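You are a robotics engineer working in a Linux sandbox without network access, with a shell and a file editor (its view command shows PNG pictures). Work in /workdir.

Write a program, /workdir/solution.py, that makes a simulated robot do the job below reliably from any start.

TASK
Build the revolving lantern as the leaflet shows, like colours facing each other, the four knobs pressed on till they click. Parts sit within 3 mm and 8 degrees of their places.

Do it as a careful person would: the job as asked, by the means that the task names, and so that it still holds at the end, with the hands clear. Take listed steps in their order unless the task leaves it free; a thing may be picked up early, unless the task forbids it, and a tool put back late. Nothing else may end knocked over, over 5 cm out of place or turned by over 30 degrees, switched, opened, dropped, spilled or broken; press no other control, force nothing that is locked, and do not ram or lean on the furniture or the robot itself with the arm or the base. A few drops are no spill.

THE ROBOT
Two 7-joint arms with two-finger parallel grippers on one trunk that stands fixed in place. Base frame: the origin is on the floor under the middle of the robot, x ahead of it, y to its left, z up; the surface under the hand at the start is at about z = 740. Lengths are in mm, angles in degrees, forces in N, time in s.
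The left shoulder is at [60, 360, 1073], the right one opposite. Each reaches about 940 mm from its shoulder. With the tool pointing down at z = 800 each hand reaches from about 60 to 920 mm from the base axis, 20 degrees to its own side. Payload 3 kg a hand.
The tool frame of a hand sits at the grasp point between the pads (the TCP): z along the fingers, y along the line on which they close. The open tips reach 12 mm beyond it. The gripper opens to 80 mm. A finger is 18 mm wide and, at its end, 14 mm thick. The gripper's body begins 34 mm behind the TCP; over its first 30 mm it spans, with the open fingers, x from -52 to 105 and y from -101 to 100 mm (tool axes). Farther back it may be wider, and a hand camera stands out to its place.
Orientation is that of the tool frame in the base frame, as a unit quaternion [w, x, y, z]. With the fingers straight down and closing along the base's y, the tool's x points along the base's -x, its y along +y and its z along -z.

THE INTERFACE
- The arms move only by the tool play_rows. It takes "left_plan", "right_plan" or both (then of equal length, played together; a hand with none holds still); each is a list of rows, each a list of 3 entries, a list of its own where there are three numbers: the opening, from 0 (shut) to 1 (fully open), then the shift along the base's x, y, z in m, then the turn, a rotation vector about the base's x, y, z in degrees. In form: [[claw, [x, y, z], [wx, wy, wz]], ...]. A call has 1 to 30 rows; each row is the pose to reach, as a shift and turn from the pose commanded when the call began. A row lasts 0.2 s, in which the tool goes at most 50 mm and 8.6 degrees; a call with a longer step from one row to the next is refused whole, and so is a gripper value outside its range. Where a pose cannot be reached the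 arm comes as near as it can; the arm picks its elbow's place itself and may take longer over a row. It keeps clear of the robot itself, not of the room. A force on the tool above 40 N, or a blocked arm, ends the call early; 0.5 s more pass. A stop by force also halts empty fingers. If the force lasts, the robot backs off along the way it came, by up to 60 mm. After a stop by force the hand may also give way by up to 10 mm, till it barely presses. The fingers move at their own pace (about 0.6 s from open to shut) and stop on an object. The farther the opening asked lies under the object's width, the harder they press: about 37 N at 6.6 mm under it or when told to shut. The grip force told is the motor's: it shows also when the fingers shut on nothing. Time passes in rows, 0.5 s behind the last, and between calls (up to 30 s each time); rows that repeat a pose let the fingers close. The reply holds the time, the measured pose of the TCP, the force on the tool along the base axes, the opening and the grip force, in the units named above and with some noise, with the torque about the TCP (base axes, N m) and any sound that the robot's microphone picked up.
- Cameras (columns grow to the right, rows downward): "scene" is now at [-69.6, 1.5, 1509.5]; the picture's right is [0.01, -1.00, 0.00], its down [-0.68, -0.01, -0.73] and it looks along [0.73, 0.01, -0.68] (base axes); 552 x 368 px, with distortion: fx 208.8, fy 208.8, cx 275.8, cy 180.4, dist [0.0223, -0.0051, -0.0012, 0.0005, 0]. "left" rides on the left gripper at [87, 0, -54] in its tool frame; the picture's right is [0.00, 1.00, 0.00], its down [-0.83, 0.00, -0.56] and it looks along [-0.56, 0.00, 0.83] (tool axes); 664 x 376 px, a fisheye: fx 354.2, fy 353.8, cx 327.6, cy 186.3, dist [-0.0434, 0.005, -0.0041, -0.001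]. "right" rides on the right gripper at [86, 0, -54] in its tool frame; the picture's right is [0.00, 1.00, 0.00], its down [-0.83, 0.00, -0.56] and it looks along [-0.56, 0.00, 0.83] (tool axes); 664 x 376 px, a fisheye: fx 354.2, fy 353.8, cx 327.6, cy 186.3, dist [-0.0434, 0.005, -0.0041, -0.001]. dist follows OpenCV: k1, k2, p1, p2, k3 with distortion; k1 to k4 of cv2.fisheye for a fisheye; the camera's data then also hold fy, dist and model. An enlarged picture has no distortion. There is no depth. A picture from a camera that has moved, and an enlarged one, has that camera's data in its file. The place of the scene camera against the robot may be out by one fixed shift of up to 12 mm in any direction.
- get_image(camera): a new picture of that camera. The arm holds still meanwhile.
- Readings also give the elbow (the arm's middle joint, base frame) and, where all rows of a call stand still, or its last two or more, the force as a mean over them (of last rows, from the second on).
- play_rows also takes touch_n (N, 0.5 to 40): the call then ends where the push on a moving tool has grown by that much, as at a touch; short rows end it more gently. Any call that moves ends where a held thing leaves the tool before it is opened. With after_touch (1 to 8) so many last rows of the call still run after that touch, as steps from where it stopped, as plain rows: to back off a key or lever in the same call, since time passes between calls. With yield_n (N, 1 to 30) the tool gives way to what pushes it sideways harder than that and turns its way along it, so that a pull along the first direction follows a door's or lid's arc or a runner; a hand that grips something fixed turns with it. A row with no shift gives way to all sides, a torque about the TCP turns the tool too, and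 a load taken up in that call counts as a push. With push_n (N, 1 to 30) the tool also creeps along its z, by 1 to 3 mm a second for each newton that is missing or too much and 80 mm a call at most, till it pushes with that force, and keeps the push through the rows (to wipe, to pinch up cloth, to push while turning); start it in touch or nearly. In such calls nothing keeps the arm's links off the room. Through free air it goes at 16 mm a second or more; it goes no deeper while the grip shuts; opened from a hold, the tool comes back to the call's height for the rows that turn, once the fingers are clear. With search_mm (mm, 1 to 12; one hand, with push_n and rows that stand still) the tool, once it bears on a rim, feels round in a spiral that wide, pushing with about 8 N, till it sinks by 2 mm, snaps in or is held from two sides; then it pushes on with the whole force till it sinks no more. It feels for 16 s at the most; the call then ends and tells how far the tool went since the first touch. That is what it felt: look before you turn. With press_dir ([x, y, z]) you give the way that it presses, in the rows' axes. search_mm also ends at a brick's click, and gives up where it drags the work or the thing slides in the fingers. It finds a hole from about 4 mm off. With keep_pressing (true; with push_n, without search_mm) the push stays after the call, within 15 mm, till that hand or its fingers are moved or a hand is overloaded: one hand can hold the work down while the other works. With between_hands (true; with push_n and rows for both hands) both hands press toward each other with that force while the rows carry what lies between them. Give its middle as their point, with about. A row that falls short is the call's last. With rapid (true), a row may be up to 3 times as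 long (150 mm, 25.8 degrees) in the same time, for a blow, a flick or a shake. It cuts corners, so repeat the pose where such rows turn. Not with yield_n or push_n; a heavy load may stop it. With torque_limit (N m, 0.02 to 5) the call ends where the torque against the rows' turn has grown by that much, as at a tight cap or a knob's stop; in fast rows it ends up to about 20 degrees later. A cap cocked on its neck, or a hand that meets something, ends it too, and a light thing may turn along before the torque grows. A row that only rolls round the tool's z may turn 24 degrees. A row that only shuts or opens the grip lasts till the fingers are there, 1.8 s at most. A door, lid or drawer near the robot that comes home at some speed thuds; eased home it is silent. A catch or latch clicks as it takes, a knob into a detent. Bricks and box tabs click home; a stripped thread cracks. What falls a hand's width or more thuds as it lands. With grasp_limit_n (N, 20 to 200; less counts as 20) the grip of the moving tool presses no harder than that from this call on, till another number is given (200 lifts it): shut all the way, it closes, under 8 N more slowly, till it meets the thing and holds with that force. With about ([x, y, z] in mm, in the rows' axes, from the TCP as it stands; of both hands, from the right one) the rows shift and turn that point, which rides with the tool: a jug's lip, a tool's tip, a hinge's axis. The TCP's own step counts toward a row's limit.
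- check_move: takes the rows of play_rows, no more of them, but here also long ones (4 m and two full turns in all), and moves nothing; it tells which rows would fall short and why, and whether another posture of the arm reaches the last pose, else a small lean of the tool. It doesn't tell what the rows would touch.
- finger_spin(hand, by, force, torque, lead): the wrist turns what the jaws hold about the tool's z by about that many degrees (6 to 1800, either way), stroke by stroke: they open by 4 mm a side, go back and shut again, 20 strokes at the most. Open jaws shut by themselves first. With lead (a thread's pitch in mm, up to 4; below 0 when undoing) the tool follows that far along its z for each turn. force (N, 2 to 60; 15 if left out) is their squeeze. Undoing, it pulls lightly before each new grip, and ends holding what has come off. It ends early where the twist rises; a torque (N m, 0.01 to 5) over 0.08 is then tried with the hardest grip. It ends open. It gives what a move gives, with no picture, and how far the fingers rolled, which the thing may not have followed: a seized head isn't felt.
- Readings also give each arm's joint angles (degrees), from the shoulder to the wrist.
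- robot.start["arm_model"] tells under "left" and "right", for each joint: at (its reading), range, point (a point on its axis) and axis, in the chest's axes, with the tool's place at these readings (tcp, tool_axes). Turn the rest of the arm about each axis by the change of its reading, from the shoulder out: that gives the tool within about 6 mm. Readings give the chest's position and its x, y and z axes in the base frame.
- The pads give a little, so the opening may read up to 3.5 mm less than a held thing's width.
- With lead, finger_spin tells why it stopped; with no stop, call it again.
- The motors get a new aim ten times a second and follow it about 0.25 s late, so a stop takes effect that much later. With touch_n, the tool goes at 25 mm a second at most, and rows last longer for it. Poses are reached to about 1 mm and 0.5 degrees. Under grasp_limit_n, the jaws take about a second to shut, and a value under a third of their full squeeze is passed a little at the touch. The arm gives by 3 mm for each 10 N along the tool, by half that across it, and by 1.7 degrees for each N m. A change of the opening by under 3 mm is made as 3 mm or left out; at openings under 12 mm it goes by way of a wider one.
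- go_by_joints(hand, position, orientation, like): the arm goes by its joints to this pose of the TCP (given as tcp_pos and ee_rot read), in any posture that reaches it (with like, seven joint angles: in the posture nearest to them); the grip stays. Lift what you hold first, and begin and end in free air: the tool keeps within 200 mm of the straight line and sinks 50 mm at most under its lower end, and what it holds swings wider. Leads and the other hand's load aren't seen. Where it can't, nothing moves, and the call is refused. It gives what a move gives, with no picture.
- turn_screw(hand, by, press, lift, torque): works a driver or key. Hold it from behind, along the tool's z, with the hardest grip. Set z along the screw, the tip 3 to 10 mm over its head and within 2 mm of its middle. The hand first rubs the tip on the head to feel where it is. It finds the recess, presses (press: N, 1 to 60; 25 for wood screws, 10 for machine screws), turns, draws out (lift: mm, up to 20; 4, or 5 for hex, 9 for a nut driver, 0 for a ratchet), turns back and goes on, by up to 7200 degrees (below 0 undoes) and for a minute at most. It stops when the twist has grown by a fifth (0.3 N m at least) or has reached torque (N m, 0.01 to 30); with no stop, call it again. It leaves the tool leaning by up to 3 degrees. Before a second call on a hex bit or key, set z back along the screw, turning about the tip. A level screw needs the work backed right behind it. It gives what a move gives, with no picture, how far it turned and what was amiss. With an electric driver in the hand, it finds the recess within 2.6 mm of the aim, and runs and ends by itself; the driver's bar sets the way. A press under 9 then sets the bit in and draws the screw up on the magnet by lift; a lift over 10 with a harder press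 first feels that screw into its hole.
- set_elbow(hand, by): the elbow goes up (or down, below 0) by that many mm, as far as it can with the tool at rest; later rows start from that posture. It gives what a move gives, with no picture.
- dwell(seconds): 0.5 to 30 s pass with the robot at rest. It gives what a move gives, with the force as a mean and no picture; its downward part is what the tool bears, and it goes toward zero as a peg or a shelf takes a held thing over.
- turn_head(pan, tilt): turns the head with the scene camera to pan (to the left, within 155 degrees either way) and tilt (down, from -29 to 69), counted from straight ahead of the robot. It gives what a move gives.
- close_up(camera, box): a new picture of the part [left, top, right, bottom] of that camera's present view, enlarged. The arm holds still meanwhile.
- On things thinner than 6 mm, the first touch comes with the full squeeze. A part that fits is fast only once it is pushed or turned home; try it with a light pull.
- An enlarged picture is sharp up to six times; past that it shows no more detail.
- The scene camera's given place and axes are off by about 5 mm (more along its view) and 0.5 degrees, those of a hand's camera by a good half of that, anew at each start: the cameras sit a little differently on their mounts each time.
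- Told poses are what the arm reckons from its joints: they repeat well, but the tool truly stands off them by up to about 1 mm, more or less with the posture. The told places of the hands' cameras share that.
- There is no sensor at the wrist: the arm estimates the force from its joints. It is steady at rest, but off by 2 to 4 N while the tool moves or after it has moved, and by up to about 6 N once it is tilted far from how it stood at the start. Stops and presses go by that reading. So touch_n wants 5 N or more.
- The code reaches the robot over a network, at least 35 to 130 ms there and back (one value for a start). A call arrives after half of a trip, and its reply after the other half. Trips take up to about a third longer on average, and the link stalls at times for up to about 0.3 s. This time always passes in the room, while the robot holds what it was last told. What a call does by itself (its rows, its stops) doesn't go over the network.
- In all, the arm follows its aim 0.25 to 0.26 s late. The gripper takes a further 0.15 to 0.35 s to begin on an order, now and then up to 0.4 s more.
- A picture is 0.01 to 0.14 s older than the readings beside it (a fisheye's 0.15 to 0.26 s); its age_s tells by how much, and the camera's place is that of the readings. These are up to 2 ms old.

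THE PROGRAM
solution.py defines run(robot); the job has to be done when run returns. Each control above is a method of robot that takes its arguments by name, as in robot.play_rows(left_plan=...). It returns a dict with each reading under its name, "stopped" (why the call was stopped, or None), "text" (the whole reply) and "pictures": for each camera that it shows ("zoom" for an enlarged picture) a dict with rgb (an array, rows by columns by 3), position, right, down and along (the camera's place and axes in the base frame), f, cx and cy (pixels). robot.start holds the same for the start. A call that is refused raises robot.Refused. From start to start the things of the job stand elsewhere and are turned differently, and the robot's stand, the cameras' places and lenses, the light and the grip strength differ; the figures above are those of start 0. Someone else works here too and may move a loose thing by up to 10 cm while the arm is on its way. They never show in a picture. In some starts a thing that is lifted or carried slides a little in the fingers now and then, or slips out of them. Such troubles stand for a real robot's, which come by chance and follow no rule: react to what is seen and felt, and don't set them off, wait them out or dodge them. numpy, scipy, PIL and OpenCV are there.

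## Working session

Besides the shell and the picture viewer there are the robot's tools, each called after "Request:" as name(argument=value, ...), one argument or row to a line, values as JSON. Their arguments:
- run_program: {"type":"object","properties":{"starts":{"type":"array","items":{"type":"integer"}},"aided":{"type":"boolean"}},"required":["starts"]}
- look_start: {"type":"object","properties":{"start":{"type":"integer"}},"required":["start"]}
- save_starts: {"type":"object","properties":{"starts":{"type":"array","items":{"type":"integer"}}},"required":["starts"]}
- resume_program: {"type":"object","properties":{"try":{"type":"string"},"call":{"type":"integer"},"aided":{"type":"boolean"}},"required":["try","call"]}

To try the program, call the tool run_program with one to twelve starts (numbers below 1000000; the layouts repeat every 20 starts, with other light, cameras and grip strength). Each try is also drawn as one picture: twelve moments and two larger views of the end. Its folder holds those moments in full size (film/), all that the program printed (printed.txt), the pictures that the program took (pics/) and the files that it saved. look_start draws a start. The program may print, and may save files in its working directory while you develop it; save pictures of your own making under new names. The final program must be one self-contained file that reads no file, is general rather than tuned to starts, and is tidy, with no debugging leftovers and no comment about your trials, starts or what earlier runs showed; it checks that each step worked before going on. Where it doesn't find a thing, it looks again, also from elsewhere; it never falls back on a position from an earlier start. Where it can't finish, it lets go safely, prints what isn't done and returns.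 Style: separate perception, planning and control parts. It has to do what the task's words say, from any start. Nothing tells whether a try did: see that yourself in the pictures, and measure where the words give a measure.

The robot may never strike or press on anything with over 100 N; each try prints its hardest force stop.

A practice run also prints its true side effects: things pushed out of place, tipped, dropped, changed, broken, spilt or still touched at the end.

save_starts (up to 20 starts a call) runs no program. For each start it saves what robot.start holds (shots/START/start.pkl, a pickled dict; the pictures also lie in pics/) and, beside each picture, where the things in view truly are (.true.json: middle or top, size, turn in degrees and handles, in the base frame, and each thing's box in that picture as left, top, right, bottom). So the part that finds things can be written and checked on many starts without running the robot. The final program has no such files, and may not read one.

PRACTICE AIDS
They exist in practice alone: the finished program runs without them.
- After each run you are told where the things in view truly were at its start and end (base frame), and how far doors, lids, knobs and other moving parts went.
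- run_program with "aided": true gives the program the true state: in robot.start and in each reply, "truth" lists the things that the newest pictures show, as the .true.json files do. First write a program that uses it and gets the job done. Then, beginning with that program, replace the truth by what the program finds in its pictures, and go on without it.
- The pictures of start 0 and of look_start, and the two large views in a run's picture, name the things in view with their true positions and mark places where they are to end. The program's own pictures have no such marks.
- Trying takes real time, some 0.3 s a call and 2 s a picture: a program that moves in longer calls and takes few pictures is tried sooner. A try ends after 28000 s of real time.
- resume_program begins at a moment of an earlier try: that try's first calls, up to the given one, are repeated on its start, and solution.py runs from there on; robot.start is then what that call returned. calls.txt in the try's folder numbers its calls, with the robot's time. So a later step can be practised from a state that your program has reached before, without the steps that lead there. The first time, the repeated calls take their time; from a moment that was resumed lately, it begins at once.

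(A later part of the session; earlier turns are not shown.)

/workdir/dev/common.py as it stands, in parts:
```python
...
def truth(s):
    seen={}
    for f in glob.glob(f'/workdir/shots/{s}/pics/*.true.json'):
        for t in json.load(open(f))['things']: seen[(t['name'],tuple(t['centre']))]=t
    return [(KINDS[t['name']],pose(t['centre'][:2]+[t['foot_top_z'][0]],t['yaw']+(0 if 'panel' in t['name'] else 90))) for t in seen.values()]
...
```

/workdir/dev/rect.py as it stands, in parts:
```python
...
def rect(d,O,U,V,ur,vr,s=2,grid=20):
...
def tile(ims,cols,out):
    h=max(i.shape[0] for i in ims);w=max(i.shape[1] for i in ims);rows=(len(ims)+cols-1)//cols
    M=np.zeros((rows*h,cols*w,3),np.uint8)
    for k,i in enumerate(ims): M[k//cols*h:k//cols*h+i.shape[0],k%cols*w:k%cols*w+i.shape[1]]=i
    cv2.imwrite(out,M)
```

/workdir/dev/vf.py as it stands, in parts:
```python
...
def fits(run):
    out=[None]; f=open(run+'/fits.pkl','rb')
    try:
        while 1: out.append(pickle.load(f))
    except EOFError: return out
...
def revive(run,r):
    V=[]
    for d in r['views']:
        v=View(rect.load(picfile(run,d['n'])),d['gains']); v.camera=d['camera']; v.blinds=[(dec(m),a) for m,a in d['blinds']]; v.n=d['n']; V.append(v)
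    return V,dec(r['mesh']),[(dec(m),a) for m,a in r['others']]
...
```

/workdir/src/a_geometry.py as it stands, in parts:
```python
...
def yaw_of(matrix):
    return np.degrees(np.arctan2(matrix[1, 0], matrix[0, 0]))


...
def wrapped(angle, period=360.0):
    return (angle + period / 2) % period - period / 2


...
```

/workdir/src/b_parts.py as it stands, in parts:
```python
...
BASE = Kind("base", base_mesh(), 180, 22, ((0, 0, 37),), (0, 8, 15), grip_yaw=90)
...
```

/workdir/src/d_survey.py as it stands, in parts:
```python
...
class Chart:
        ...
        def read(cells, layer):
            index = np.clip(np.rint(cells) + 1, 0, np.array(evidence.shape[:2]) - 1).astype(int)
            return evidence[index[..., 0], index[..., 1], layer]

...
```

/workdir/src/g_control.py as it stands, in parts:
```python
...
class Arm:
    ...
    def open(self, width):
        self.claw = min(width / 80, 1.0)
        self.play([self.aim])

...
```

```bash
cd /workdir && cat dev/trace.py dev/common.py dev/vf.py dev/vz.py dev/afterslip.py dev/f4.py resume.sh sb lg; ls runs
```

```text
# ---- development trace (never part of the final program) ----
import time as _time, pickle as _pickle, traceback as _tb, os as _os
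np.set_printoptions(precision=2, suppress=True, linewidth=220)
_S = {'depth': 0, 'n': 0, 'calls': 0, 'job': None, 'fit': 0}
_LOG = open('log.txt', 'w')
def _v(x, d=1): return '(' + ' '.join(('%.*f' % (d, y)).replace('-0.' + '0' * d, '0') for y in np.ravel(x)) + ')'
def log(*a): print(' ' * _S['depth'] + ' '.join(_v(x) if isinstance(x, np.ndarray) else str(x) for x in a if not (isinstance(x, str) and not x)), file=_LOG, flush=True)
def _p(at): return '[%.1f %.1f %.1f|%.1f t%.1f]' % (*at[:3, 3], yaw_of(at), min(tilt_of(at), 180 - tilt_of(at)))
def _short(x):
    if isinstance(x, Arm): return x.side
    if isinstance(x, Kind): return x.name
    if isinstance(x, Thing): return x.kind.name + _p(x.at)
    if isinstance(x, Transfer): return '%s %s pitch %.0f g%s ease %.2f/%.2f' % (x.side, _short(x.part), np.degrees(np.arctan2(-x.grasp[2, 0], -x.grasp[2, 2])), x.grasp[:3, 3], x.pick.ease, x.place.ease)
    if isinstance(x, np.ndarray) and x.shape == (4, 4): return _p(x)
    if isinstance(x, (int, float, str)): return str(x)
    return ''
def _wrap(cls, name):
    f = getattr(cls, name)
    def g(self, *a, **k):
        log(name, *[_short(x) for x in a]); _S['depth'] += 1
        if cls is Job: _S['job'] = self
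        try: return f(self, *a, **k)
        except Setback as e:
            if not getattr(e, 'told', 0): log('SETBACK', e); e.told = 1
            raise
        finally: _S['depth'] -= 1
    setattr(cls, name, g)
for _c in (Job, Scout):
  for _n, _f in list(vars(_c).items()):
    if callable(_f) and _n not in ('other', 'relief', 'look', 'go_to_view', 'choose', 'keep_watch', 'track_lantern', 'carry_out', 'next_step', 'base_is_at', 'lantern_views', 'park', 'locate', 'measure_hold', 'is_seated', 'holder', 'done', 'check', 'line_up', 'let_go', 'note_slips') and not _n.startswith('_') and not _f.__code__.co_flags & 0x20: _wrap(_c, _n)
class _Pk(_pickle.Pickler):
    def persistent_id(s, o):
        if isinstance(o, _Robot): return 'robot'
        if isinstance(o, Kind): return next(k for k, v in globals().items() if v is o and k.isupper())
        if type(o).__name__ in ('Job', 'Arm', 'ArmModel', 'HandCamera', 'HeadCamera', 'Bench', 'Thing', 'Lookout', 'Watch') or type(o).__module__ == Job.__module__:
            first = id(o) not in s.seen; s.seen[id(o)] = o
            return (type(o).__name__, id(o), dict(vars(o)) if first else None)
class _Un(_pickle.Unpickler):
    def persistent_load(s, p):
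        if p == 'robot': return s.robot
        if isinstance(p, str): return globals()[p]
        c = globals()[p[0]]; o = s.seen.setdefault(p[1], c.__new__(c))
        if p[2] is not None: vars(o).update(p[2])
        return o
def _checkpoint(job):
    with open('ck%d.pkl' % (_S['calls'] + _S.get('offset', 0)), 'wb') as f: p = _Pk(f); p.seen = {}; p.dump(job)
    log('== CK', _S['calls'] + _S.get('offset', 0), 'built', len(job.bench.built), 't%.0f' % _S.get('t', 0))
def _restore(robot, blob, offset):
    import io, base64, zlib
    u = _Un(io.BytesIO(zlib.decompress(base64.b64decode(blob)))); u.robot = robot; u.seen = {}
    _S['offset'] = offset; open('offset', 'w').write(str(offset)); return u.load()
def _ck(name):
    f = getattr(Job, name)
    def g(self, *a, **k): _checkpoint(self); return f(self, *a, **k)
    setattr(Job, name, g)
_ck('next_step')
_fit_pose = fit_pose
def fit_pose(views, mesh, guess, spread, frame=None, others=()):
    f = _fit_pose(views, mesh, guess, spread, frame, others)
    import sys
    who = sys._getframe(1).f_code.co_name
    if who in ('<listcomp>', 'find') or not guess[:3, 3].any(): return f
    name = next((k.name for k in globals().values() if isinstance(k, Kind) and k.mesh is mesh), 'lantern')
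    _S['fit'] += 1
    log('F%d' % _S['fit'], name, [getattr(v, 'n', 0) for v in views], 'sup %.2f' % f.support, 'd', offset_between(guess, f.at), _p(f.at), '|| sd', _v(np.sqrt(np.diag(f.covariance)), 2))
    def enc(m): return next((k for k, v in globals().items() if isinstance(v, Kind) and v.mesh is m), None) or ('HAND' if m is HAND else list(m.pieces))
    _pickle.dump(dict(views=[dict(n=v.n, camera=v.camera, gains=v.gains, blinds=[(enc(m), a) for m, a in v.blinds]) for v in views], mesh=enc(mesh), guess=guess, spread=spread, frame=frame, others=[(enc(m), a) for m, a in others], at=f.at), _S['fits'])
    _S['fits'].flush()
    return f
_S['fits'] = open('fits.pkl', 'wb')
_cu = Camera._close_ups
def _close_ups(self, boxes):
    V = _cu(self, boxes)
    for k, v in enumerate(V): v.n, v.gains = _S['calls'] - len(V) + 1 + k, self.gains
    return V
Camera._close_ups = _close_ups
class _Robot:
    def __init__(s, r): s._r = r; s.start = r.start; s.Refused = r.Refused
    def __getattr__(s, name):
        f = getattr(s._r, name)
        def g(**k):
            _S['calls'] += 1
            r = f(**k)
            if name == 'close_up' and 'heard' in r['text']: log('HEARD', r['text'][-60:])
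            if 'truth' in r: _S['truth'] = r['truth']
            _S['t'] = r.get('time_s', 0)
            for side in ('left', 'right'):
                if side + '_plan' in k or k.get('hand') == side:
                    rows = k.get(side + '_plan')
                    o = {a: b for a, b in k.items() if not a.endswith('_plan')}
                    log('#%d' % (_S['calls'] + _S.get('offset', 0)), side[0].upper(), *(('n%d' % len(rows), 'c%.2f' % rows[-1][0], np.array(rows[-1][1]) * 1000) if rows else (name,)), *['%s=%s' % (a[:5], b) for a, b in o.items() if not isinstance(b, list)], '>', np.array(r[side + '_tcp_pos']), 'w%.1f' % r[side + '_grip_width'], 'F' + _v(r[side + '_force'], 0), 'STOP' if r['stopped'] else '', *[l[-70:] for l in r['text'].split('\n') if l.startswith('heard')], '|| q' + _v(r[side + '_joint angles'], 0), 't%.0f' % r['time_s'])
                    if _S.get('verbose'): log('TEXT', repr([l for l in r['text'].split('\n') if not any(w in l for w in ('joint', 'elbow', 'chest', 'ee_rot', 'head', 'tcp', 'grip', 'left_', 'torque', 'time_s'))]), [x for x in r if x not in ('text','pictures')] if _S.pop('keys', 0) else '')
                    if r['stopped'] and 'changed by' not in r['stopped']: log('WHY', r['stopped'][:130])
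            return r
        return g
_run = run
def run(robot):
    t = _time.process_time(); w = _time.time()
    try: _run(_Robot(robot))
    except Exception as e: log(_tb.format_exc()); print('EXC', repr(e)[:150])
    log('cpu %.0f wall %.0f' % (_time.process_time() - t, _time.time() - w)); print('calls', _S['calls'], 'cpu %.0f wall %.0f' % (_time.process_time() - t, _time.time() - w))
import sys,glob,json,pickle,time,os
sys.path.insert(0,'/workdir/dev'); import rect
for _f in sorted(glob.glob('/workdir/src/[a-z]_*.py')): exec(compile(open(_f).read(),_f,'exec'))
np.set_printoptions(precision=2,suppress=True,linewidth=200)
def overlay(view,bodies,up=1,count=900,col=(0,255,255)):
    im=cv2.resize((view.rgb[:,:,::-1]*300).clip(0,255).astype(np.uint8),None,fx=up,fy=up,interpolation=cv2.INTER_CUBIC)
    for k,(m,at) in enumerate(bodies):
        if not view.shows(moved(at,m.corners)).any(): continue
        o=Outline(view,m,at,bodies[:k]+bodies[k+1:],count)
        for p,c in zip(o.pixels,o.coloured):
            q=np.rint((p+.5)*up-.5).astype(int); im[q[1],q[0]]=col if c else (255,0,255)
    return im
KINDS={'lantern base':BASE,'lantern post':POST,'lantern panel':RED_PANEL,'tea light':LIGHT,'lantern spindle':SPINDLE,'shadow wheel':WHEEL,'lantern top':TOP,'lantern knob':KNOB}
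def truth(s):
    seen={}
    for f in glob.glob(f'/workdir/shots/{s}/pics/*.true.json'):
        for t in json.load(open(f))['things']: seen[(t['name'],tuple(t['centre']))]=t
    return [(KINDS[t['name']],pose(t['centre'][:2]+[t['foot_top_z'][0]],t['yaw']+(0 if 'panel' in t['name'] else 90))) for t in seen.values()]
def load_ck(run,call=None):
    d=glob.glob('/workdir/runs/'+run+'*')[0]
    if call is None: call=max(int(f.split('ck')[-1][:-4]) for f in glob.glob(d+'/ck*.pkl'))
    class U(pickle.Unpickler):
        def persistent_load(s,p):
            if p=='robot': return None
            if isinstance(p,str): return globals()[p]
            c=globals()[p[0]]; o=s.seen.setdefault(p[1],c.__new__(c))
            if p[2] is not None: vars(o).update(p[2])
            return o
    u=U(open(f'{d}/ck{call}.pkl','rb')); u.seen={}; return u.load()
"""vf.py RUN_DIR F1 F2 ... [-u UP] [-c] : overlay of fits -> /tmp/m.png (-c crops round the fitted mesh)"""
exec(open('/workdir/dev/common.py').read())
def fits(run):
    out=[None]; f=open(run+'/fits.pkl','rb')
    try:
        while 1: out.append(pickle.load(f))
    except EOFError: return out
def dec(m): return globals()[m] if m=='HAND' else globals()[m].mesh if isinstance(m,str) else Mesh(*m)
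def picfile(run,n):
    calls=[int(l.split()[0]) for l in open(run+'/calls.txt') if 'close_up' in l]
    files=sorted(glob.glob(run+'/pics/*_zoom.png'),key=lambda f:int(os.path.basename(f).split('_')[0]))
    off=int(open(run+'/offset').read()) if os.path.exists(run+'/offset') else 0
    return files[calls.index(n+off)-(len(calls)-len(files))]
def revive(run,r):
    V=[]
    for d in r['views']:
        v=View(rect.load(picfile(run,d['n'])),d['gains']); v.camera=d['camera']; v.blinds=[(dec(m),a) for m,a in d['blinds']]; v.n=d['n']; V.append(v)
    return V,dec(r['mesh']),[(dec(m),a) for m,a in r['others']]
def draw(v,mesh,at,others,crop,size=400,label=''):
    o=Outline(v,mesh,at,others,500); px=v.project(moved(at,mesh.corners)).clip(0,v.size)
    lo,hi=(px.min(0)-15,px.max(0)+15) if crop else (np.zeros(2),v.size*1.)
    s=size/max((hi-lo).max(),40); c=(lo+hi)/2; A=np.array([[s,0,size/2-s*c[0]],[0,s,size/2-s*c[1]]])
    im=cv2.warpAffine((v.rgb[:,:,::-1]*330).clip(0,255).astype(np.uint8),A,(size,size),flags=cv2.INTER_CUBIC if s>1 else cv2.INTER_AREA)
    for p,k in zip(o.pixels,o.coloured):
        q=np.rint(A@[*p,1]).astype(int)
        if 0<=q.min() and q.max()<size: im[q[1]:q[1]+1+size//500,q[0]:q[0]+1+size//500]=(255,255,0) if k else (255,0,255)
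    cv2.putText(im,label,(2,12),0,.45,(0,255,255),1); return im
if __name__=='__main__':
    run=sys.argv[1] if '/' in sys.argv[1] else glob.glob('/workdir/runs/'+sys.argv[1]+'*')[0]; a=sys.argv[2:]; F=fits(run); ims=[]
    size=int(next((x[2:] for x in a if x.startswith('-s')),400))
    for k in [int(x) for x in a if x.isdigit()]:
        V,m,o=revive(run,F[k]); ims+=[draw(v,m,F[k]['at'],o,'-c' in a,size,f'F{k} #{v.n}') for v in V]
    rect.tile(ims,min(len(ims),1250//size),'/tmp/m.png')
"""vz.py RUN F... [-rMM] [-sPX]: zoom round the fitted part, with the outlines of it and of the others"""
exec(open('/workdir/dev/vf.py').read().split("if __name__")[0])
run=glob.glob('/workdir/runs/'+sys.argv[1]+'*')[0]; a=sys.argv[2:]; F=fits(run); ims=[]
size=int(next((x[2:] for x in a if x.startswith('-s')),400)); R=float(next((x[2:] for x in a if x.startswith('-r')),35))
for k in [int(x) for x in a if x.isdigit()]:
    V,m,o=revive(run,F[k]); at=F[k]['at']; B=[(m,at)]+o
    for v in V:
        p=moved(at,m.centre); c=v.project(p); s=size/(2*R*v.focal/v.depth(p)); A=np.array([[s,0,size/2-s*c[0]],[0,s,size/2-s*c[1]]])
        im=cv2.warpAffine((v.rgb[:,:,::-1]*330).clip(0,255).astype(np.uint8),A,(size,size),flags=cv2.INTER_CUBIC)
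        for j,(mm,aa) in enumerate(B):
            if np.linalg.norm(moved(aa,mm.centre)-p)>mm.radius+R*1.5 or not v.shows(moved(aa,mm.corners)).any(): continue
            O=Outline(v,mm,aa,B[:j]+B[j+1:],1500)
            for q in np.rint(O.pixels*s+A[:,2]).astype(int):
                if 0<=q.min() and q.max()<size: im[q[1]:q[1]+2,q[0]:q[0]+2]=(255,255,0) if j==0 else (255,0,255)
        cv2.putText(im,f'F{k} #{v.n} {v.focal/v.depth(p):.1f}px/mm',(2,12),0,.45,(0,255,255),1); ims.append(im)
rect.tile(ims,min(len(ims),1250//size),'/tmp/m.png')

# dev: photograph the scene after a slip and stop
_note_slips = Job.note_slips
def note_slips(self):
    for arm in self.arms.values():
        if arm.part and not arm.feels(arm.part.kind.width):
            part, at = arm.part, arm.tool @ arm.hold
            arm.part = None
            spot = np.r_[(0.6 * at[:2, 3] + 0.4 * part.at[:2, 3]), TABLE_Z]
            print('DROP', part.kind.name, 'from', _p(part.at), 'at', _p(at))
            self.scout.park(self.scout.other(arm))
            V = []
            bearing = arm.model.bearing(pose(spot))
            for swing in (-55, 0, 55):
                if self.scout.go_to_view(arm, spot, [(reach, bearing + swing * k, pitch - (swing == 0) * 15, 30) for k in (1, .6) for pitch in (0, 12, 25) for reach in (420, 370)]):
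                    v = arm.camera.view(arm.tool, spot[None], border=200); v.blinds = arm.blinds(own=True); V.append(v)
            self.scout.park()
            V += self.scout.head.views()
            fit_pose(V, part.kind.mesh, at, (1, 1, 1, 1, 1, 1))
            _checkpoint(self)
            self.SETBACK_LIMIT = 0
            return
    _note_slips(self)
Job.note_slips = note_slips
exec(open('/workdir/dev/common.py').read())
class R_:
    def __init__(s,st): s.start=st
def bench_of(s):
    b=Bench(); T=truth(s); get=lambda k:[at for kk,at in T if kk is k]
    b.base.at=pose(get(BASE)[0][:3,3],wrapped(yaw_of(get(BASE)[0]),180))
    P=np.array([a[:3,3] for a in get(POST)]); yaw=wrapped(yaw_of(get(POST)[0]),90)
    sp=get(SPINDLE)[0][:3,3] if get(SPINDLE) else None
    d=P[np.argmax(P[:,1])]-P[np.argmin(P[:,1])]; yaw=np.degrees(np.arctan2(-d[0],d[1]))
    c=P.mean(0)-turn([0,0,yaw])@[0,27,0]; b.relocate(b.fixtures[0],pose((*c[:2],740),yaw))
    P=np.array([a[:3,3] for a in get(RED_PANEL)]); b.relocate(b.fixtures[1],pose((*P.mean(0)[:2],740),yaw_of(get(RED_PANEL)[0])))
    b.fixtures[2].at=pose((960,20,740))
    for k in (TOP,WHEEL,LIGHT,KNOB):
        A=get(k)
        for i,p in enumerate([p for p in b.loose if p.kind is k]): p.at=A[i] if i<len(A) else pose((560,-60+50*i,740))
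    for i,p in enumerate([p for p in b.loose if p.kind is PANEL]): p.kind=(RED_PANEL,YELLOW_PANEL)[(i+s)%2]
    return b
def simulate(s,steps=range(17)):
    st=pickle.load(open(f'shots/{s}/start.pkl','rb')); b=bench_of(s); M=[ArmModel(st,k) for k in('left','right')]
    t0=time.time(); was=b.base.at; site,way=plan_site(M,b); t0=time.time()-t0
    sl=max([p[1] for m in M if (p:=plan_slide(m,Relief(b.bodies()),b,site))],default=0); b.base.at=site
    for t in way: t.at=next(free_spots(b,t,[swept_by_base(was,site)],t.at[:2,3]))
    out=f'{s:2d} {t0:.0f}s ({was[0,3]:.0f},{was[1,3]:.0f},{yaw_of(was):.0f})->({site[0,3]:.0f},{site[1,3]:.0f}) w{sl:.0f} '+''.join(t.kind.name[0] for t in way)
    f=lambda c:' %s%d:%.1f'%(c.side[0],np.degrees(np.arctan2(-c.grasp[2,0],-c.grasp[2,2])).round(),c.ease)
    for i,(kind,seat) in enumerate(STEPS):
        c=None
        if i in steps:
            c=plan_step(M,b)
            if not c and (r:=plan_relay(M,b)): out+=' relay'+f(r); r.part.at=r.place.part; r.part.rack=None; c=plan_step(M,b)
            out+=' |'*(i in(2,4,8,12,13))+(f(c) if c else ' XXX')
        b.loose.remove(c.part if c else next(p for p in b.loose if p.kind is kind)); b.built.append(Thing(kind,seat))
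    return out.replace(':0.',':.').replace(':1.0','')
if __name__=='__main__':
    from multiprocessing import Pool
    import functools
    for o in Pool(2).imap(functools.partial(simulate,steps=eval(sys.argv[1])),eval(sys.argv[2]) if len(sys.argv)>2 else range(20)): print(o,flush=True)
#!/bin/bash
# resume.sh RUNPREFIX CALL [python statement(s) using job] : dev build that continues from a checkpoint
cd /workdir
python3 - "$@" <<'P'
import sys,glob,zlib,base64
d=glob.glob('/workdir/runs/'+sys.argv[1]+'*')[0]; c=int(sys.argv[2])
blob=base64.b64encode(zlib.compress(open(f'{d}/ck{c}.pkl','rb').read(),9)).decode()
body=sys.argv[3] if len(sys.argv)>3 else 'job.carry_out()'
open('/tmp/_resume.py','w').write(f'\ndef run(robot):\n    job = _restore(robot, "{blob}", {c})\n'+''.join('    '+l+'\n' for l in body.split('\n')))
P
./build.sh /tmp/_resume.py
#!/bin/bash
# sb RUN [lines before] [max setbacks] : context of the setbacks
f=$(ls -d /workdir/runs/$1* | head -1)/log.txt
sed 's/ *||.*//' $f | grep -v "lantern \[[0-9]*\] sup" | grep -m ${3:-3} -B${2:-5} SETBACK | cut -c1-125
#!/bin/bash
# lg RUNPREFIX [from-pattern] [lines] : compact log
f=$(ls -d /workdir/runs/$1* | head -1)/log.txt
if [ -n "$2" ]; then sed -n "/$2/,\$p" $f; else cat $f; fi | head -${3:-1000} | sed 's/ *||.*//'
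002_start0
003_start0
004_start0
005_start0
006_start1
006_start15
007_start11
007_start17
007_start19
007_start2
007_start5
007_start7
008_start0
009_start0
010_start0
010_start1
010_start20
011_start0
011_start1
012_start0
013_start0
014_start0
015_start0
016_start0
017_start1
018_start1
019_start1
020_start3
020_start4
020_start6
020_start8
021_start10
021_start12
021_start2
021_start4
021_start8
021_start9
022_start9
023_start11
023_start13
023_start14
023_start15
023_start16
023_start17
023_start18
023_start19
023_start20
023_start5
023_start6
023_start7
```

```bash
cd /workdir && cp solution.py /tmp/solution_023.py; for r in 023_start11 023_start5; do echo "== $r"; sed 's/ *||.*//' runs/$r/log.txt | awk '/^ *add knob/{n++} n>=1' | grep -E "add knob|F[0-9]+ knob|STOP|SETBACK|insert" | cut -c1-130 | head -48; done
```

```text
== 023_start11
add knob [65.0 65.0 154.5|0.0 t0.0]
  F278 knob [384] sup 0.56 d (1.2 -1.0 0.2 0.0 0.0 0.0) [556.6 49.5 740.2|-30.0 t0.0]
  F279 knob [384] sup 0.56 d (1.2 -1.0 0.2 0.0 0.0 0.0) [556.6 49.5 740.2|-30.0 t0.0]
  F280 knob [387] sup 0.90 d (0 -0.1 -0.1 0 0.0 0) [556.5 49.4 739.9|-30.0 t0.0]
  F281 knob [387] sup 0.90 d (0 -0.1 -0.1 0 0.0 0) [556.5 49.4 739.9|-30.0 t0.0]
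 insert left [65.0 65.0 154.5|15.0 t0.0]
  F285 knob [393, 394] sup 1.00 d (-0.9 -1.0 0 0.0 -0.3 0.0) [805.4 26.6 958.7|-20.8 t0.2]
  F289 knob [397, 398] sup 0.79 d (0.0 0.2 0.1 -0.3 0 0.0) [805.5 26.4 915.5|-21.8 t0.3]
  F290 knob [397, 398] sup 0.72 d (0.1 0.2 0.1 -1.2 -0.8 0.0) [805.6 26.4 915.4|-21.7 t1.4]
  F291 knob [397, 398] sup 0.74 d (0.5 0.1 7.8 -1.3 -1.2 0.0) [806.0 26.3 915.2|-21.7 t1.7]
  F292 knob [397, 398] sup 0.06 d (2.6 -0.3 5.7 -0.6 -1.3 0.0) [808.1 25.9 903.1|-21.8 t1.4]
    #401 L n10 c0.00 (0.0 0.0 -13.9) touch=7.0 > (806.8 27.4 914.4) w16.1 F(0 1 -1) STOP
 F296 knob [404, 405] sup 0.71 d (-0.3 0 1.7 -0.1 -0.2 0.0) [804.8 28.0 896.2|-21.5 t0.2]
 #412 L n10 c0.00 (0.0 0.0 -14.0) touch=7.0 > (803.5 27.5 932.5) w0.0 F(0 -1 0) STOP
add knob [65.0 -65.0 154.5|0.0 t0.0]
  F300 knob [418] sup 0.55 d (0.4 -0.5 0.6 0 0.0 0) [540.4 -20.5 740.6|30.0 t0.0]
  F301 knob [418] sup 0.55 d (0.4 -0.5 0.6 0 0.0 0) [540.4 -20.5 740.6|30.0 t0.0]
  F302 knob [421] sup 0.79 d (-0.7 0.2 0.5 0 0.0 0) [539.7 -20.3 740.5|30.0 t0.0]
  F303 knob [421] sup 0.78 d (-0.7 0.2 0.5 0 0.0 0) [539.7 -20.3 740.5|30.0 t0.0]
 insert right [65.0 -65.0 154.5|60.0 t0.0]
  F307 knob [427, 428] sup 1.00 d (0 0 0.3 -0.2 0.1 0.0) [727.3 -77.0 959.2|22.8 t0.5]
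  F311 knob [431, 432] sup 0.70 d (1.0 -1.6 0.4 -0.6 0 0) [729.2 -78.3 915.9|23.3 t0.4]
  F312 knob [431, 432] sup 0.80 d (1.4 -1.3 0.1 -0.4 0.3 0.0) [729.6 -78.0 915.5|23.3 t0.1]
  F313 knob [431, 432] sup 0.75 d (1.4 -1.4 7.9 -1.0 0.7 0.0) [729.7 -78.0 915.4|23.3 t0.8]
  F314 knob [431, 432] sup 0.70 d (1.6 -1.3 17.9 -0.9 0.4 0) [729.9 -77.8 915.3|23.3 t0.6]
    #435 R n9 c0.00 (0.0 0.0 -12.7) touch=7.0 > (727.6 -76.9 914.2) w15.6 F(0 4 2) STOP
 F318 knob [438, 439] sup 0.76 d (-0.6 0.3 2.0 0.1 -0.1 0) [728.9 -78.5 896.5|23.6 t0.1]
 #446 R n10 c0.00 (0.0 0.0 -14.0) touch=7.0 > (729.1 -76.6 931.9) w0.0 F(-1 1 2) STOP
add knob [-65.0 65.0 154.5|0.0 t0.0]
  F322 knob [452] sup 0.53 d (1.5 -1.5 0.1 0.0 0.0 0.0) [602.4 173.0 740.1|-15.0 t0.0]
  F323 knob [452] sup 0.53 d (1.5 -1.5 0.1 0.0 0.0 0.0) [602.4 173.0 740.1|-15.0 t0.0]
  F324 knob [455] sup 0.82 d (-0.1 -0.1 0.4 0 0.0 0.0) [602.3 172.9 740.4|-15.0 t0.0]
  F325 knob [455] sup 0.82 d (-0.1 -0.1 0.4 0 0.0 0.0) [602.3 172.9 740.4|-15.0 t0.0]
 insert left [-65.0 65.0 154.5|15.0 t0.0]
  F329 knob [461, 462] sup 0.98 d (-1.6 -0.4 -0.1 -0.2 0.3 0.0) [698.9 104.0 958.6|-21.3 t0.2]
  F333 knob [465, 466] sup 0.64 d (-0.7 1.1 -0.5 0.1 0.5 0.0) [700.6 105.2 915.2|-21.2 t0.7]
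  F334 knob [465, 466] sup 0.70 d (-0.6 1.2 -0.6 0.2 0.9 0.0) [700.7 105.3 915.1|-21.2 t1.1]
  F335 knob [465, 466] sup 0.52 d (2.0 0.2 5.1 -1.4 -1.5 0) [703.3 104.3 912.9|-21.2 t1.8]
  F336 knob [465, 466] sup 0.26 d (5.2 -1.0 11.3 0.7 1.6 0.0) [706.4 103.1 909.1|-21.2 t2.0]
  F337 knob [465, 466] sup 0.76 d (-1.2 2.4 0.5 2.8 5.8 0.0) [696.7 107.8 916.9|-21.0 t18.6]
  F341 knob [468, 469] sup 0.83 d (-1.7 -1.3 0.4 1.2 0.1 0) [698.5 103.5 917.1|-21.6 t1.3]
  F345 knob [471, 472] sup 0.77 d (-0.5 -0.2 0.3 0.6 0.6 0.0) [700.1 105.6 916.5|-21.7 t0.7]
  F346 knob [471, 472] sup 0.83 d (-3.4 0.7 0.5 3.0 6.5 0.0) [697.2 106.5 916.8|-21.6 t7.0]
  F347 knob [471, 472] sup 0.78 d (-2.8 0.8 8.4 2.7 6.0 0.0) [697.9 106.6 916.7|-21.6 t6.4]
  F348 knob [471, 472] sup 0.83 d (-2.9 0.7 18.5 2.8 6.1 0.0) [697.8 106.5 916.7|-21.6 t6.6]
    #474 L n7 c0.00 (0.0 0.0 -14.4) touch=7.0 > (703.4 106.8 927.2) w15.6 F(2 -1 1) STOP
    #475 L n6 c0.00 (0.0 0.0 -7.6) touch=7.0 > (703.4 106.9 927.2) w15.6 F(2 -2 2) STOP
    #478 L n6 c0.00 (0.0 0.0 -8.5) touch=7.0 > (703.5 106.7 927.0) w15.6 F(-1 -0 0) STOP
== 023_start5
add knob [65.0 65.0 154.5|0.0 t0.0]
  F365 knob [467] sup 0.48 d (-0.7 -0.4 0.2 0.0 0.0 0.0) [641.1 179.1 740.2|-45.0 t0.0]
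  F366 knob [467] sup 0.49 d (-0.7 -0.4 0.2 0.0 0.0 0.0) [641.1 179.1 740.2|-45.0 t0.0]
  F367 knob [470] sup 0.63 d (-0.5 0.0 0.2 0.0 0.0 0) [640.6 179.1 740.2|-45.0 t0.0]
  F368 knob [470] sup 0.63 d (-0.5 0.0 0.2 0.0 0.0 0) [640.6 179.1 740.2|-45.0 t0.0]
 insert left [65.0 65.0 154.5|-30.0 t0.0]
  F372 knob [476, 477] sup 0.81 d (0.2 -0.6 0 -0.4 0 0) [743.6 93.0 958.0|-21.4 t0.4]
  F376 knob [480, 481] sup 0.65 d (0.8 -0.3 -0.6 -0.2 0.2 0.0) [743.3 93.6 915.1|-21.4 t0.2]
  F377 knob [480, 481] sup 0.64 d (0.9 -0.3 -0.9 1.0 1.4 0.0) [743.5 93.5 914.8|-21.4 t1.8]
  F378 knob [480, 481] sup 0.75 d (0.8 -0.3 7.2 0.2 2.5 0.0) [743.3 93.6 915.0|-21.4 t2.6]
  F379 knob [480, 481] sup 0.18 d (7.4 -2.8 10.1 0.2 -0.3 0) [749.9 91.1 907.8|-21.4 t0.5]
  F383 knob [483, 484] sup 0.71 d (-0.1 0.1 0.0 1.0 -0.5 0) [742.1 93.4 916.2|-21.3 t0.9]
  F384 knob [483, 484] sup 0.62 d (0 0.3 0.0 -0.4 1.0 0.0) [742.2 93.6 916.2|-21.4 t1.4]
  F385 knob [483, 484] sup 0.58 d (0.0 0.2 8.1 -0.7 -0.2 0.0) [742.2 93.5 916.3|-21.3 t0.8]
  F386 knob [483, 484] sup 0.12 d (5.1 -1.8 -2.6 -0.2 -0.4 0.0) [747.2 91.5 895.6|-21.3 t0.3]
    #487 L n10 c0.00 (0.0 0.0 -14.8) touch=7.0 > (741.4 94.6 914.1) w15.8 F(1 0 2) STOP
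 F390 knob [490, 491] sup 0.74 d (-0.5 -0.1 1.3 0 0 0) [741.6 93.7 895.8|-21.4 t0.0]
 #498 L n10 c0.00 (0.0 0.0 -14.0) touch=7.0 > (742.6 93.5 931.9) w0.0 F(-0 0 2) STOP
add knob [65.0 -65.0 154.5|0.0 t0.0]
  F394 knob [504] sup 0.54 d (-0.5 -0.1 0.2 0.0 0.0 0.0) [539.9 39.6 740.2|-30.0 t0.0]
  F395 knob [504] sup 0.54 d (-0.5 -0.1 0.2 0.0 0.0 0.0) [539.9 39.6 740.2|-30.0 t0.0]
  F396 knob [507] sup 0.88 d (-0.3 0.1 0.5 0.0 0.0 0.0) [539.5 39.7 740.5|-30.0 t0.0]
  F397 knob [507] sup 0.88 d (-0.3 0.1 0.5 0.0 0.0 0.0) [539.5 39.7 740.5|-30.0 t0.0]
 insert left [65.0 -65.0 154.5|-45.0 t0.0]
  F401 knob [513, 514] sup 0.98 d (-0.5 -0.7 0.0 -0.6 0 0) [761.3 -35.5 958.4|-36.6 t0.3]
  F405 knob [517, 518] sup 0.70 d (1.3 -0.9 -0.9 0.1 -0.7 0.0) [762.7 -35.2 915.0|-36.6 t0.9]
  F406 knob [517, 518] sup 0.81 d (1.9 -1.2 -1.0 -1.5 -3.1 0.0) [763.3 -35.5 915.0|-36.6 t3.7]
  F410 knob [520, 521] sup 0.90 d (-0.5 0.5 0.5 -0.1 0.2 0.0) [760.6 -33.9 916.3|-36.5 t0.3]
    #524 L n9 c0.00 (0.0 0.0 -12.9) touch=7.0 > (761.9 -34.1 914.8) w16.1 F(-2 -2 2) STOP
 F414 knob [527, 528] sup 0.65 d (-0.8 0.2 1.7 0.4 0.2 0) [761.0 -34.2 896.2|-36.4 t0.4]
 #536 R n10 c0.00 (0.0 0.0 -14.0) touch=7.0 > (762.9 -35.3 931.5) w0.0 F(1 -0 1) STOP
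add knob [-65.0 65.0 154.5|0.0 t0.0]
  F418 knob [542] sup 0.50 d (-1.0 -0.7 0.2 0 0.0 0) [595.9 144.6 740.2|-30.0 t0.0]
  F419 knob [542] sup 0.50 d (-1.0 -0.7 0.2 0 0.0 0) [595.9 144.6 740.2|-30.0 t0.0]
  F420 knob [545] sup 0.63 d (-0.5 0.4 0.5 0.0 0.0 0) [595.4 144.9 740.5|-30.0 t0.0]
  F421 knob [545] sup 0.63 d (-0.5 0.4 0.5 0.0 0.0 0) [595.4 144.9 740.5|-30.0 t0.0]
 insert left [-65.0 65.0 154.5|-30.0 t0.0]
  F425 knob [551, 552] sup 0.88 d (-0.5 -0.2 -0.2 -0.2 -0.1 0) [613.7 73.7 957.6|-21.6 t0.3]
  F429 knob [555, 556] sup 0.96 d (-0.5 0 0.1 -0.2 -0.3 0) [613.7 74.4 915.9|-21.6 t0.6]
    #558 L n7 c0.00 (0.0 0.0 -13.9) touch=7.0 > (614.4 74.7 922.6) w15.8 F(-1 -1 -1) STOP
    #560 L n10 c0.00 (0.0 0.0 -13.6) touch=7.0 > (614.1 74.8 915.2) w15.8 F(-0 -1 0) STOP
 F433 knob [563, 564] sup 0.76 d (-0.6 0.1 1.2 0.1 0.0 0) [613.3 75.2 895.7|-21.4 t0.1]
 #573 R n10 c0.00 (0.0 0.0 -14.0) touch=7.0 > (615.8 74.1 931.6) w0.0 F(1 -1 1) STOP
add knob [-65.0 -65.0 154.5|0.0 t0.0]
  F437 knob [581] sup 0.53 d (-0.6 -0.4 0.2 0.0 0.0 0.0) [558.6 142.3 740.2|-30.0 t0.0]
  F438 knob [581] sup 0.53 d (-0.6 -0.4 0.2 0.0 0.0 0.0) [558.6 142.3 740.2|-30.0 t0.0]
  F439 knob [584] sup 0.69 d (-0.2 0.1 0.7 0.0 0.0 0.0) [558.4 142.4 740.7|-30.0 t0.0]
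  F440 knob [584] sup 0.69 d (-0.2 0.1 0.7 0.0 0.0 0.0) [558.4 142.4 740.7|-30.0 t0.0]
```

```bash
cd /workdir && python3 - <<'E'
exec(open('dev/common.py').read())
print([round(wrapped(yaw_of([a for k,a in truth(s) if k is BASE][0]),180)) for s in range(20)])
E
for r in runs/02[013]_start*; do grep -m1 -B3 "slipped out" $r/log.txt | sed 's/ *||.*t\([0-9]*\)$/ t\1/' | grep "#" | tail -2 | cut -c1-120 | sed "s|^|${r#runs/} |"; done
```

```text
[0, 5, -22, 9, -3, 14, -9, 9, 6, 18, -6, -36, -13, -16, 15, 3, -27, -6, 19, 32]
021_start2   #166 L n20 c0.00 (-87.9 -454.8 114.1) > (839.4 215.8 1057.6) w0.0 F(1 -0 1) STOP heard: thud t291
021_start8   #149 L n16 c0.00 (-155.8 -223.5 158.7) > (779.5 186.6 1022.8) w0.0 F(-0 0 1) STOP heard: thud t310
021_start9   #457 L n2 c0.00 (0.0 0.0 0.0) grasp=200.0 > (634.6 195.1 757.3) w16.0 F(0 0 2) t881
021_start9   #458 L n5 c0.00 (0.0 0 30.0) > (635.3 195.3 787.7) w0.0 F(1 -0 -1) STOP t882
023_start14    #50 R n3 c0.00 (0.0 0.0 0.0) > (560.1 -20.0 954.2) w16.1 F(-1 -0 -0) t92
023_start14    #51 R n10 c0.00 (0.0 0.0 -186.1) touch=7.0 > (560.5 -20.7 827.1) w0.0 F(0 0 2) STOP t97
023_start15   #166 L n2 c0.00 (0.0 0.0 0.0) grasp=200.0 > (829.1 253.3 869.1) w20.1 F(-0 1 1) t306
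023_start15   #167 L n9 c0.00 (-0.1 0 70.0) > (828.9 252.8 931.5) w0.0 F(-0 2 0) STOP t308
023_start16   #226 L n22 c0.00 (-196.7 -510.9 114.0) > (748.0 245.6 1057.4) w0.0 F(1 0 -0) STOP heard: thud t427
023_start20   #114 L n2 c0.00 (0.0 0.0 0.0) grasp=25 > (687.4 370.0 762.1) w34.6 F(0 0 2) t226
023_start20   #115 L n5 c0.00 (0 0.0 30.0) > (686.8 369.9 791.8) w27.4 F(0 0 0) STOP t227
023_start6   #73 L n20 c0.00 (87.1 -323.0 166.1) > (670.7 260.2 965.1) w16.8 F(-1 -0 0) STOP heard: thud t138
023_start7   #363 L n14 c0.00 (160.5 -95.8 188.8) > (609.7 180.4 792.5) w0.0 F(1 2 -0) STOP t665
```

```bash
cd /workdir && sed 's/ *||.*//' runs/023_start5/log.txt | sed -n '/F440 knob/,$p' | grep -E "F[0-9]+ |STOP|SETBACK|insert" | cut -c1-120 | head -42; echo;  sed 's/ *||.*//' runs/023_start11/log.txt | sed -n '/#478 /,$p' | grep -E "F[0-9]+ knob|STOP|SETBACK|insert" | cut -c1-120 | head -20; grep "== CK" runs/023_start5/log.txt | tail -9 | tr '\n' ';'; grep "== CK" runs/023_start11/log.txt | tail -9 | tr '\n' ';'
```

```text
  F440 knob [584] sup 0.69 d (-0.2 0.1 0.7 0.0 0.0 0.0) [558.4 142.4 740.7|-30.0 t0.0]
 insert left [-65.0 -65.0 154.5|-60.0 t0.0]
  F441 lantern [590, 591] sup 0.82 d (-1.5 1.1 0.0 0 0.0 0) [687.7 20.2 740.0|8.5 t0.0]
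  F442 lantern [590] sup 0.93 d (-0.4 -0.4 0.7 0.0 0.1 0.0) [687.3 19.8 740.7|8.6 t0.1]
  F443 lantern [591] sup 0.89 d (0.3 -0.1 0.0 0.0 0 0.0) [687.9 20.1 740.0|8.6 t0.0]
  F444 knob [590, 591] sup 0.65 d (-0.6 -1.0 -0.1 -0.4 -0.1 0.0) [633.8 -55.9 958.8|-51.3 t0.3]
  F445 knob [590, 591] sup 0.65 d (-0.6 -0.9 0 -0.7 -0.3 0) [633.8 -55.9 958.9|-51.3 t0.5]
  F446 knob [590, 591] sup 0.80 d (-0.5 -1.1 7.7 -0.1 0.4 0.0) [633.8 -56.0 958.6|-51.3 t0.4]
  F447 knob [590, 591] sup 0.19 d (6.9 -7.4 10.6 0.3 -0.3 0) [641.3 -62.3 951.5|-51.3 t0.5]
  F448 lantern [594, 595] sup 0.80 d (0.2 0.0 0.0 0 0.0 0.0) [687.9 20.2 740.0|8.6 t0.0]
  F449 lantern [594] sup 0.88 d (-0.3 -0.4 0.4 0.0 0.0 0.0) [687.5 19.8 740.4|8.6 t0.0]
  F450 lantern [595] sup 0.84 d (0.1 0.0 0.5 0.0 0.0 0.0) [688.0 20.2 740.5|8.6 t0.0]
  F451 knob [594, 595] sup 0.60 d (0.1 0.1 -0.4 0.2 -0.4 0) [633.5 -53.7 915.3|-51.3 t0.4]
  F452 knob [594, 595] sup 0.60 d (0.0 0.2 0.0 -1.4 -1.3 0) [633.4 -53.6 915.7|-51.3 t1.8]
  F453 knob [594, 595] sup 0.69 d (1.7 -1.5 6.0 2.0 0.8 0) [635.0 -55.3 913.7|-51.3 t2.3]
  F454 knob [594, 595] sup 0.21 d (5.2 -2.1 -0.8 -1.7 -2.4 0) [638.5 -55.9 896.9|-51.4 t2.8]
  F455 lantern [597, 598] sup 0.81 d (-0.3 -0.1 0.0 0 0.0 0.0) [687.6 20.1 740.0|8.6 t0.0]
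  F456 lantern [597] sup 0.90 d (-0.3 -0.4 0.6 0.0 0.0 0.0) [687.3 19.7 740.6|8.6 t0.0]
  F457 lantern [598] sup 0.81 d (0.1 0 0.1 0.0 0.0 0.0) [687.7 20.1 740.1|8.6 t0.0]
  F458 knob [597, 598] sup 0.63 d (-2.0 1.0 1.3 -0.3 0.2 0.0) [631.6 -52.7 917.4|-51.3 t0.4]
  F459 knob [597, 598] sup 0.61 d (-1.9 0.9 1.4 -1.5 -0.6 0.0) [631.7 -52.7 917.5|-51.3 t1.5]
  F460 knob [597, 598] sup 0.63 d (2.1 -2.2 5.4 -2.2 -0.8 0.0) [635.7 -55.9 913.5|-51.3 t2.3]
  F461 knob [597, 598] sup 0.24 d (4.3 -2.2 4.1 -1.6 -2.0 0.0) [637.9 -55.9 902.2|-51.4 t2.4]
  F462 knob [597, 598] sup 0.86 d (-2.7 3.7 4.1 7.2 6.4 0) [628.3 -46.7 919.9|-51.5 t21.7]
  F463 lantern [600, 601] sup 0.73 d (0.4 0.1 0.0 0 0.0 -0.1) [688.0 20.2 740.0|8.5 t0.0]
  F464 lantern [600] sup 0.90 d (-0.5 -0.5 0.6 0.0 0.0 0.1) [687.4 19.7 740.6|8.6 t0.0]
  F465 lantern [601] sup 0.60 d (-0.3 -0.3 0.5 0 0.0 0.0) [687.7 19.9 740.5|8.5 t0.0]
  F466 knob [600, 601] sup 0.87 d (-1.0 -0.7 -0.1 0.9 0.6 0.0) [631.7 -54.4 916.1|-51.4 t1.2]
    #603 L n7 c0.00 (0.0 0.0 -14.3) touch=7.0 > (633.6 -51.6 926.8) w15.5 F(-2 -0 0) STOP
    #604 L n6 c0.00 (0.0 0.0 -7.5) touch=7.0 > (633.6 -51.6 926.8) w15.5 F(-2 -0 0) STOP
    #607 L n6 c0.00 (0.0 0.0 -8.5) touch=7.0 > (634.5 -51.2 926.8) w15.5 F(-2 0 -0) STOP
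    #608 L n6 c0.00 (0.0 0.0 -7.5) touch=7.0 > (634.4 -51.3 926.8) w15.5 F(-1 -0 -1) STOP
    #611 L n7 c0.00 (0.0 0.0 -9.2) touch=7.0 > (633.1 -51.9 926.8) w15.5 F(-2 0 -0) STOP
    #612 L n6 c0.00 (0.0 0.0 -7.5) touch=7.0 > (633.0 -51.9 926.8) w15.5 F(-2 -0 -1) STOP
    #615 L n6 c0.00 (0.0 0.0 -8.6) touch=7.0 > (634.5 -52.1 926.8) w15.5 F(-2 0 -1) STOP
    #616 L n6 c0.00 (0.0 0.0 -7.5) touch=7.0 > (634.4 -52.1 926.8) w15.5 F(-2 0 -1) STOP
    #619 L n6 c0.00 (0.0 0.0 -8.4) touch=7.0 > (633.4 -51.1 926.8) w15.5 F(-1 0 -0) STOP
  F467 lantern [622, 623] sup 0.71 d (0 0.1 0.0 0.0 0.0 0.0) [687.9 20.3 740.0|8.5 t0.0]
  F468 lantern [622] sup 0.90 d (-0.6 -0.6 0.6 0.0 0.0 0.1) [687.3 19.7 740.6|8.5 t0.0]
  F469 lantern [623] sup 0.76 d (0.5 0.6 -0.9 0.0 0.0 0) [688.4 20.9 739.1|8.5 t0.0]
  F470 knob [622, 623] sup 0.88 d (-0.9 -0.2 1.5 0.9 0.3 0.0) [631.9 -53.5 917.5|-51.5 t1.2]
    #625 L n7 c0.00 (0.0 0.0 -15.3) touch=7.0 > (634.6 -51.0 926.7) w15.5 F(-3 -1 0) STOP

    #478 L n6 c0.00 (0.0 0.0 -8.5) touch=7.0 > (703.5 106.7 927.0) w15.6 F(-1 -0 0) STOP
    #479 L n5 c0.00 (0.0 0.0 -7.4) touch=7.0 > (703.5 106.7 927.0) w15.6 F(0 -1 -0) STOP
    #482 L n6 c0.00 (0.0 0.0 -8.5) touch=7.0 > (702.2 105.8 927.0) w15.6 F(-0 -1 -2) STOP
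    #483 L n5 c0.00 (0.0 0.0 -7.4) touch=7.0 > (702.2 105.8 926.9) w15.6 F(0 -1 -1) STOP
    #486 L n6 c0.00 (0.0 0.0 -8.5) touch=7.0 > (703.8 106.2 927.0) w15.6 F(-0 -1 -2) STOP
    #487 L n5 c0.00 (0.0 0.0 -7.4) touch=7.0 > (703.7 106.3 926.9) w15.6 F(-0 -0 -2) STOP
    #490 L n7 c0.00 (0.0 0.0 -9.3) touch=7.0 > (702.6 106.3 926.6) w15.6 F(1 -1 -1) STOP
    #491 L n5 c0.00 (0.0 0.0 -7.0) touch=7.0 > (702.5 106.4 926.6) w15.6 F(1 -1 -2) STOP
  F352 knob [494, 495] sup 0.75 d (-0.4 0.4 0.2 0.5 0.6 0) [699.1 105.8 916.8|-21.3 t0.9]
  F353 knob [494, 495] sup 0.81 d (-2.4 1.1 0.4 2.6 4.6 0.0) [697.1 106.4 917.0|-21.2 t5.5]
  F354 knob [494, 495] sup 0.77 d (-2.4 1.1 8.4 2.7 4.5 0.0) [697.1 106.4 917.0|-21.2 t5.4]
  F355 knob [494, 495] sup 0.76 d (-2.8 1.3 18.4 3.0 5.8 0.0) [696.6 106.7 917.0|-21.2 t6.7]
    #497 L n7 c0.00 (0.0 0.0 -14.5) touch=7.0 > (704.0 106.4 926.9) w15.6 F(0 -1 -2) STOP
    #498 L n5 c0.00 (0.0 0.0 -7.5) touch=7.0 > (703.9 106.3 926.9) w15.6 F(0 -2 -1) STOP
    #501 L n6 c0.00 (0.0 0.0 -8.3) touch=7.0 > (704.0 106.0 926.8) w15.6 F(1 -1 -0) STOP
    #504 L n7 c0.00 (0.0 0.0 -9.1) touch=7.0 > (703.1 105.4 927.0) w15.6 F(2 -2 -0) STOP
    #505 L n6 c0.00 (0.0 0.0 -7.6) touch=7.0 > (703.1 105.5 926.9) w15.6 F(1 -2 -1) STOP
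    #508 L n6 c0.00 (0.0 0.0 -8.6) touch=7.0 > (704.4 105.4 926.6) w15.6 F(-0 -2 -0) STOP
    #509 L n5 c0.00 (0.0 0.0 -7.2) touch=7.0 > (704.4 105.4 926.5) w15.6 F(0 -3 -0) STOP
    #512 L n6 c0.00 (0.0 0.0 -8.9) touch=7.0 > (702.0 106.4 926.1) w15.6 F(-0 0 0) STOP
== CK 564 built 16 t0;== CK 576 built 16 t972;== CK 663 built 16 t1097;== CK 667 built 16 t0;== CK 742 built 16 t1216;== CK 746 built 16 t0;== CK 828 built 16 t1305;== CK 832 built 16 t0;== CK 850 built 17 t0;== CK 405 built 14 t0;== CK 415 built 14 t703;== CK 439 built 15 t0;== CK 449 built 15 t756;== CK 538 built 15 t880;== CK 542 built 15 t0;== CK 615 built 16 t0;== CK 625 built 16 t1004;== CK 648 built 17 t0;
```

```bash
cd /workdir
cat > dev/d1.py <<'E'
exec(open('/workdir/dev/vf.py').read().split("if __name__")[0])
ims=[]
for s in (7,14,15,16,6,20):
    run=f'/workdir/runs/023_start{s}'; F=fits(run); V,m,o=revive(run,F[-1]); print(s,[tuple(v.size) for v in V])
    if s in (7,16,6): ims+=[cv2.resize((v.rgb[:,:,::-1]*330).clip(0,255).astype(np.uint8),(410,410),interpolation=cv2.INTER_AREA) for v in V[:3]]
rect.tile(ims,3,'/tmp/m.png')
E
python3 dev/d1.py
```

```text
7 [(np.int64(664), np.int64(664)), (np.int64(664), np.int64(664)), (np.int64(664), np.int64(664)), (np.int64(552), np.int64(372)), (np.int64(552), np.int64(372))]
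14 [(np.int64(664), np.int64(664)), (np.int64(664), np.int64(664)), (np.int64(664), np.int64(664)), (np.int64(552), np.int64(372)), (np.int64(552), np.int64(372))]
15 [(np.int64(664), np.int64(664)), (np.int64(664), np.int64(664)), (np.int64(664), np.int64(664)), (np.int64(552), np.int64(372)), (np.int64(552), np.int64(372))]
16 [(np.int64(664), np.int64(664)), (np.int64(664), np.int64(664)), (np.int64(664), np.int64(664)), (np.int64(552), np.int64(372)), (np.int64(552), np.int64(372))]
6 [(np.int64(664), np.int64(664)), (np.int64(664), np.int64(664)), (np.int64(664), np.int64(664)), (np.int64(552), np.int64(372)), (np.int64(552), np.int64(372))]
20 [(np.int64(664), np.int64(664)), (np.int64(664), np.int64(664)), (np.int64(664), np.int64(664)), (np.int64(552), np.int64(372)), (np.int64(552), np.int64(372))]
```

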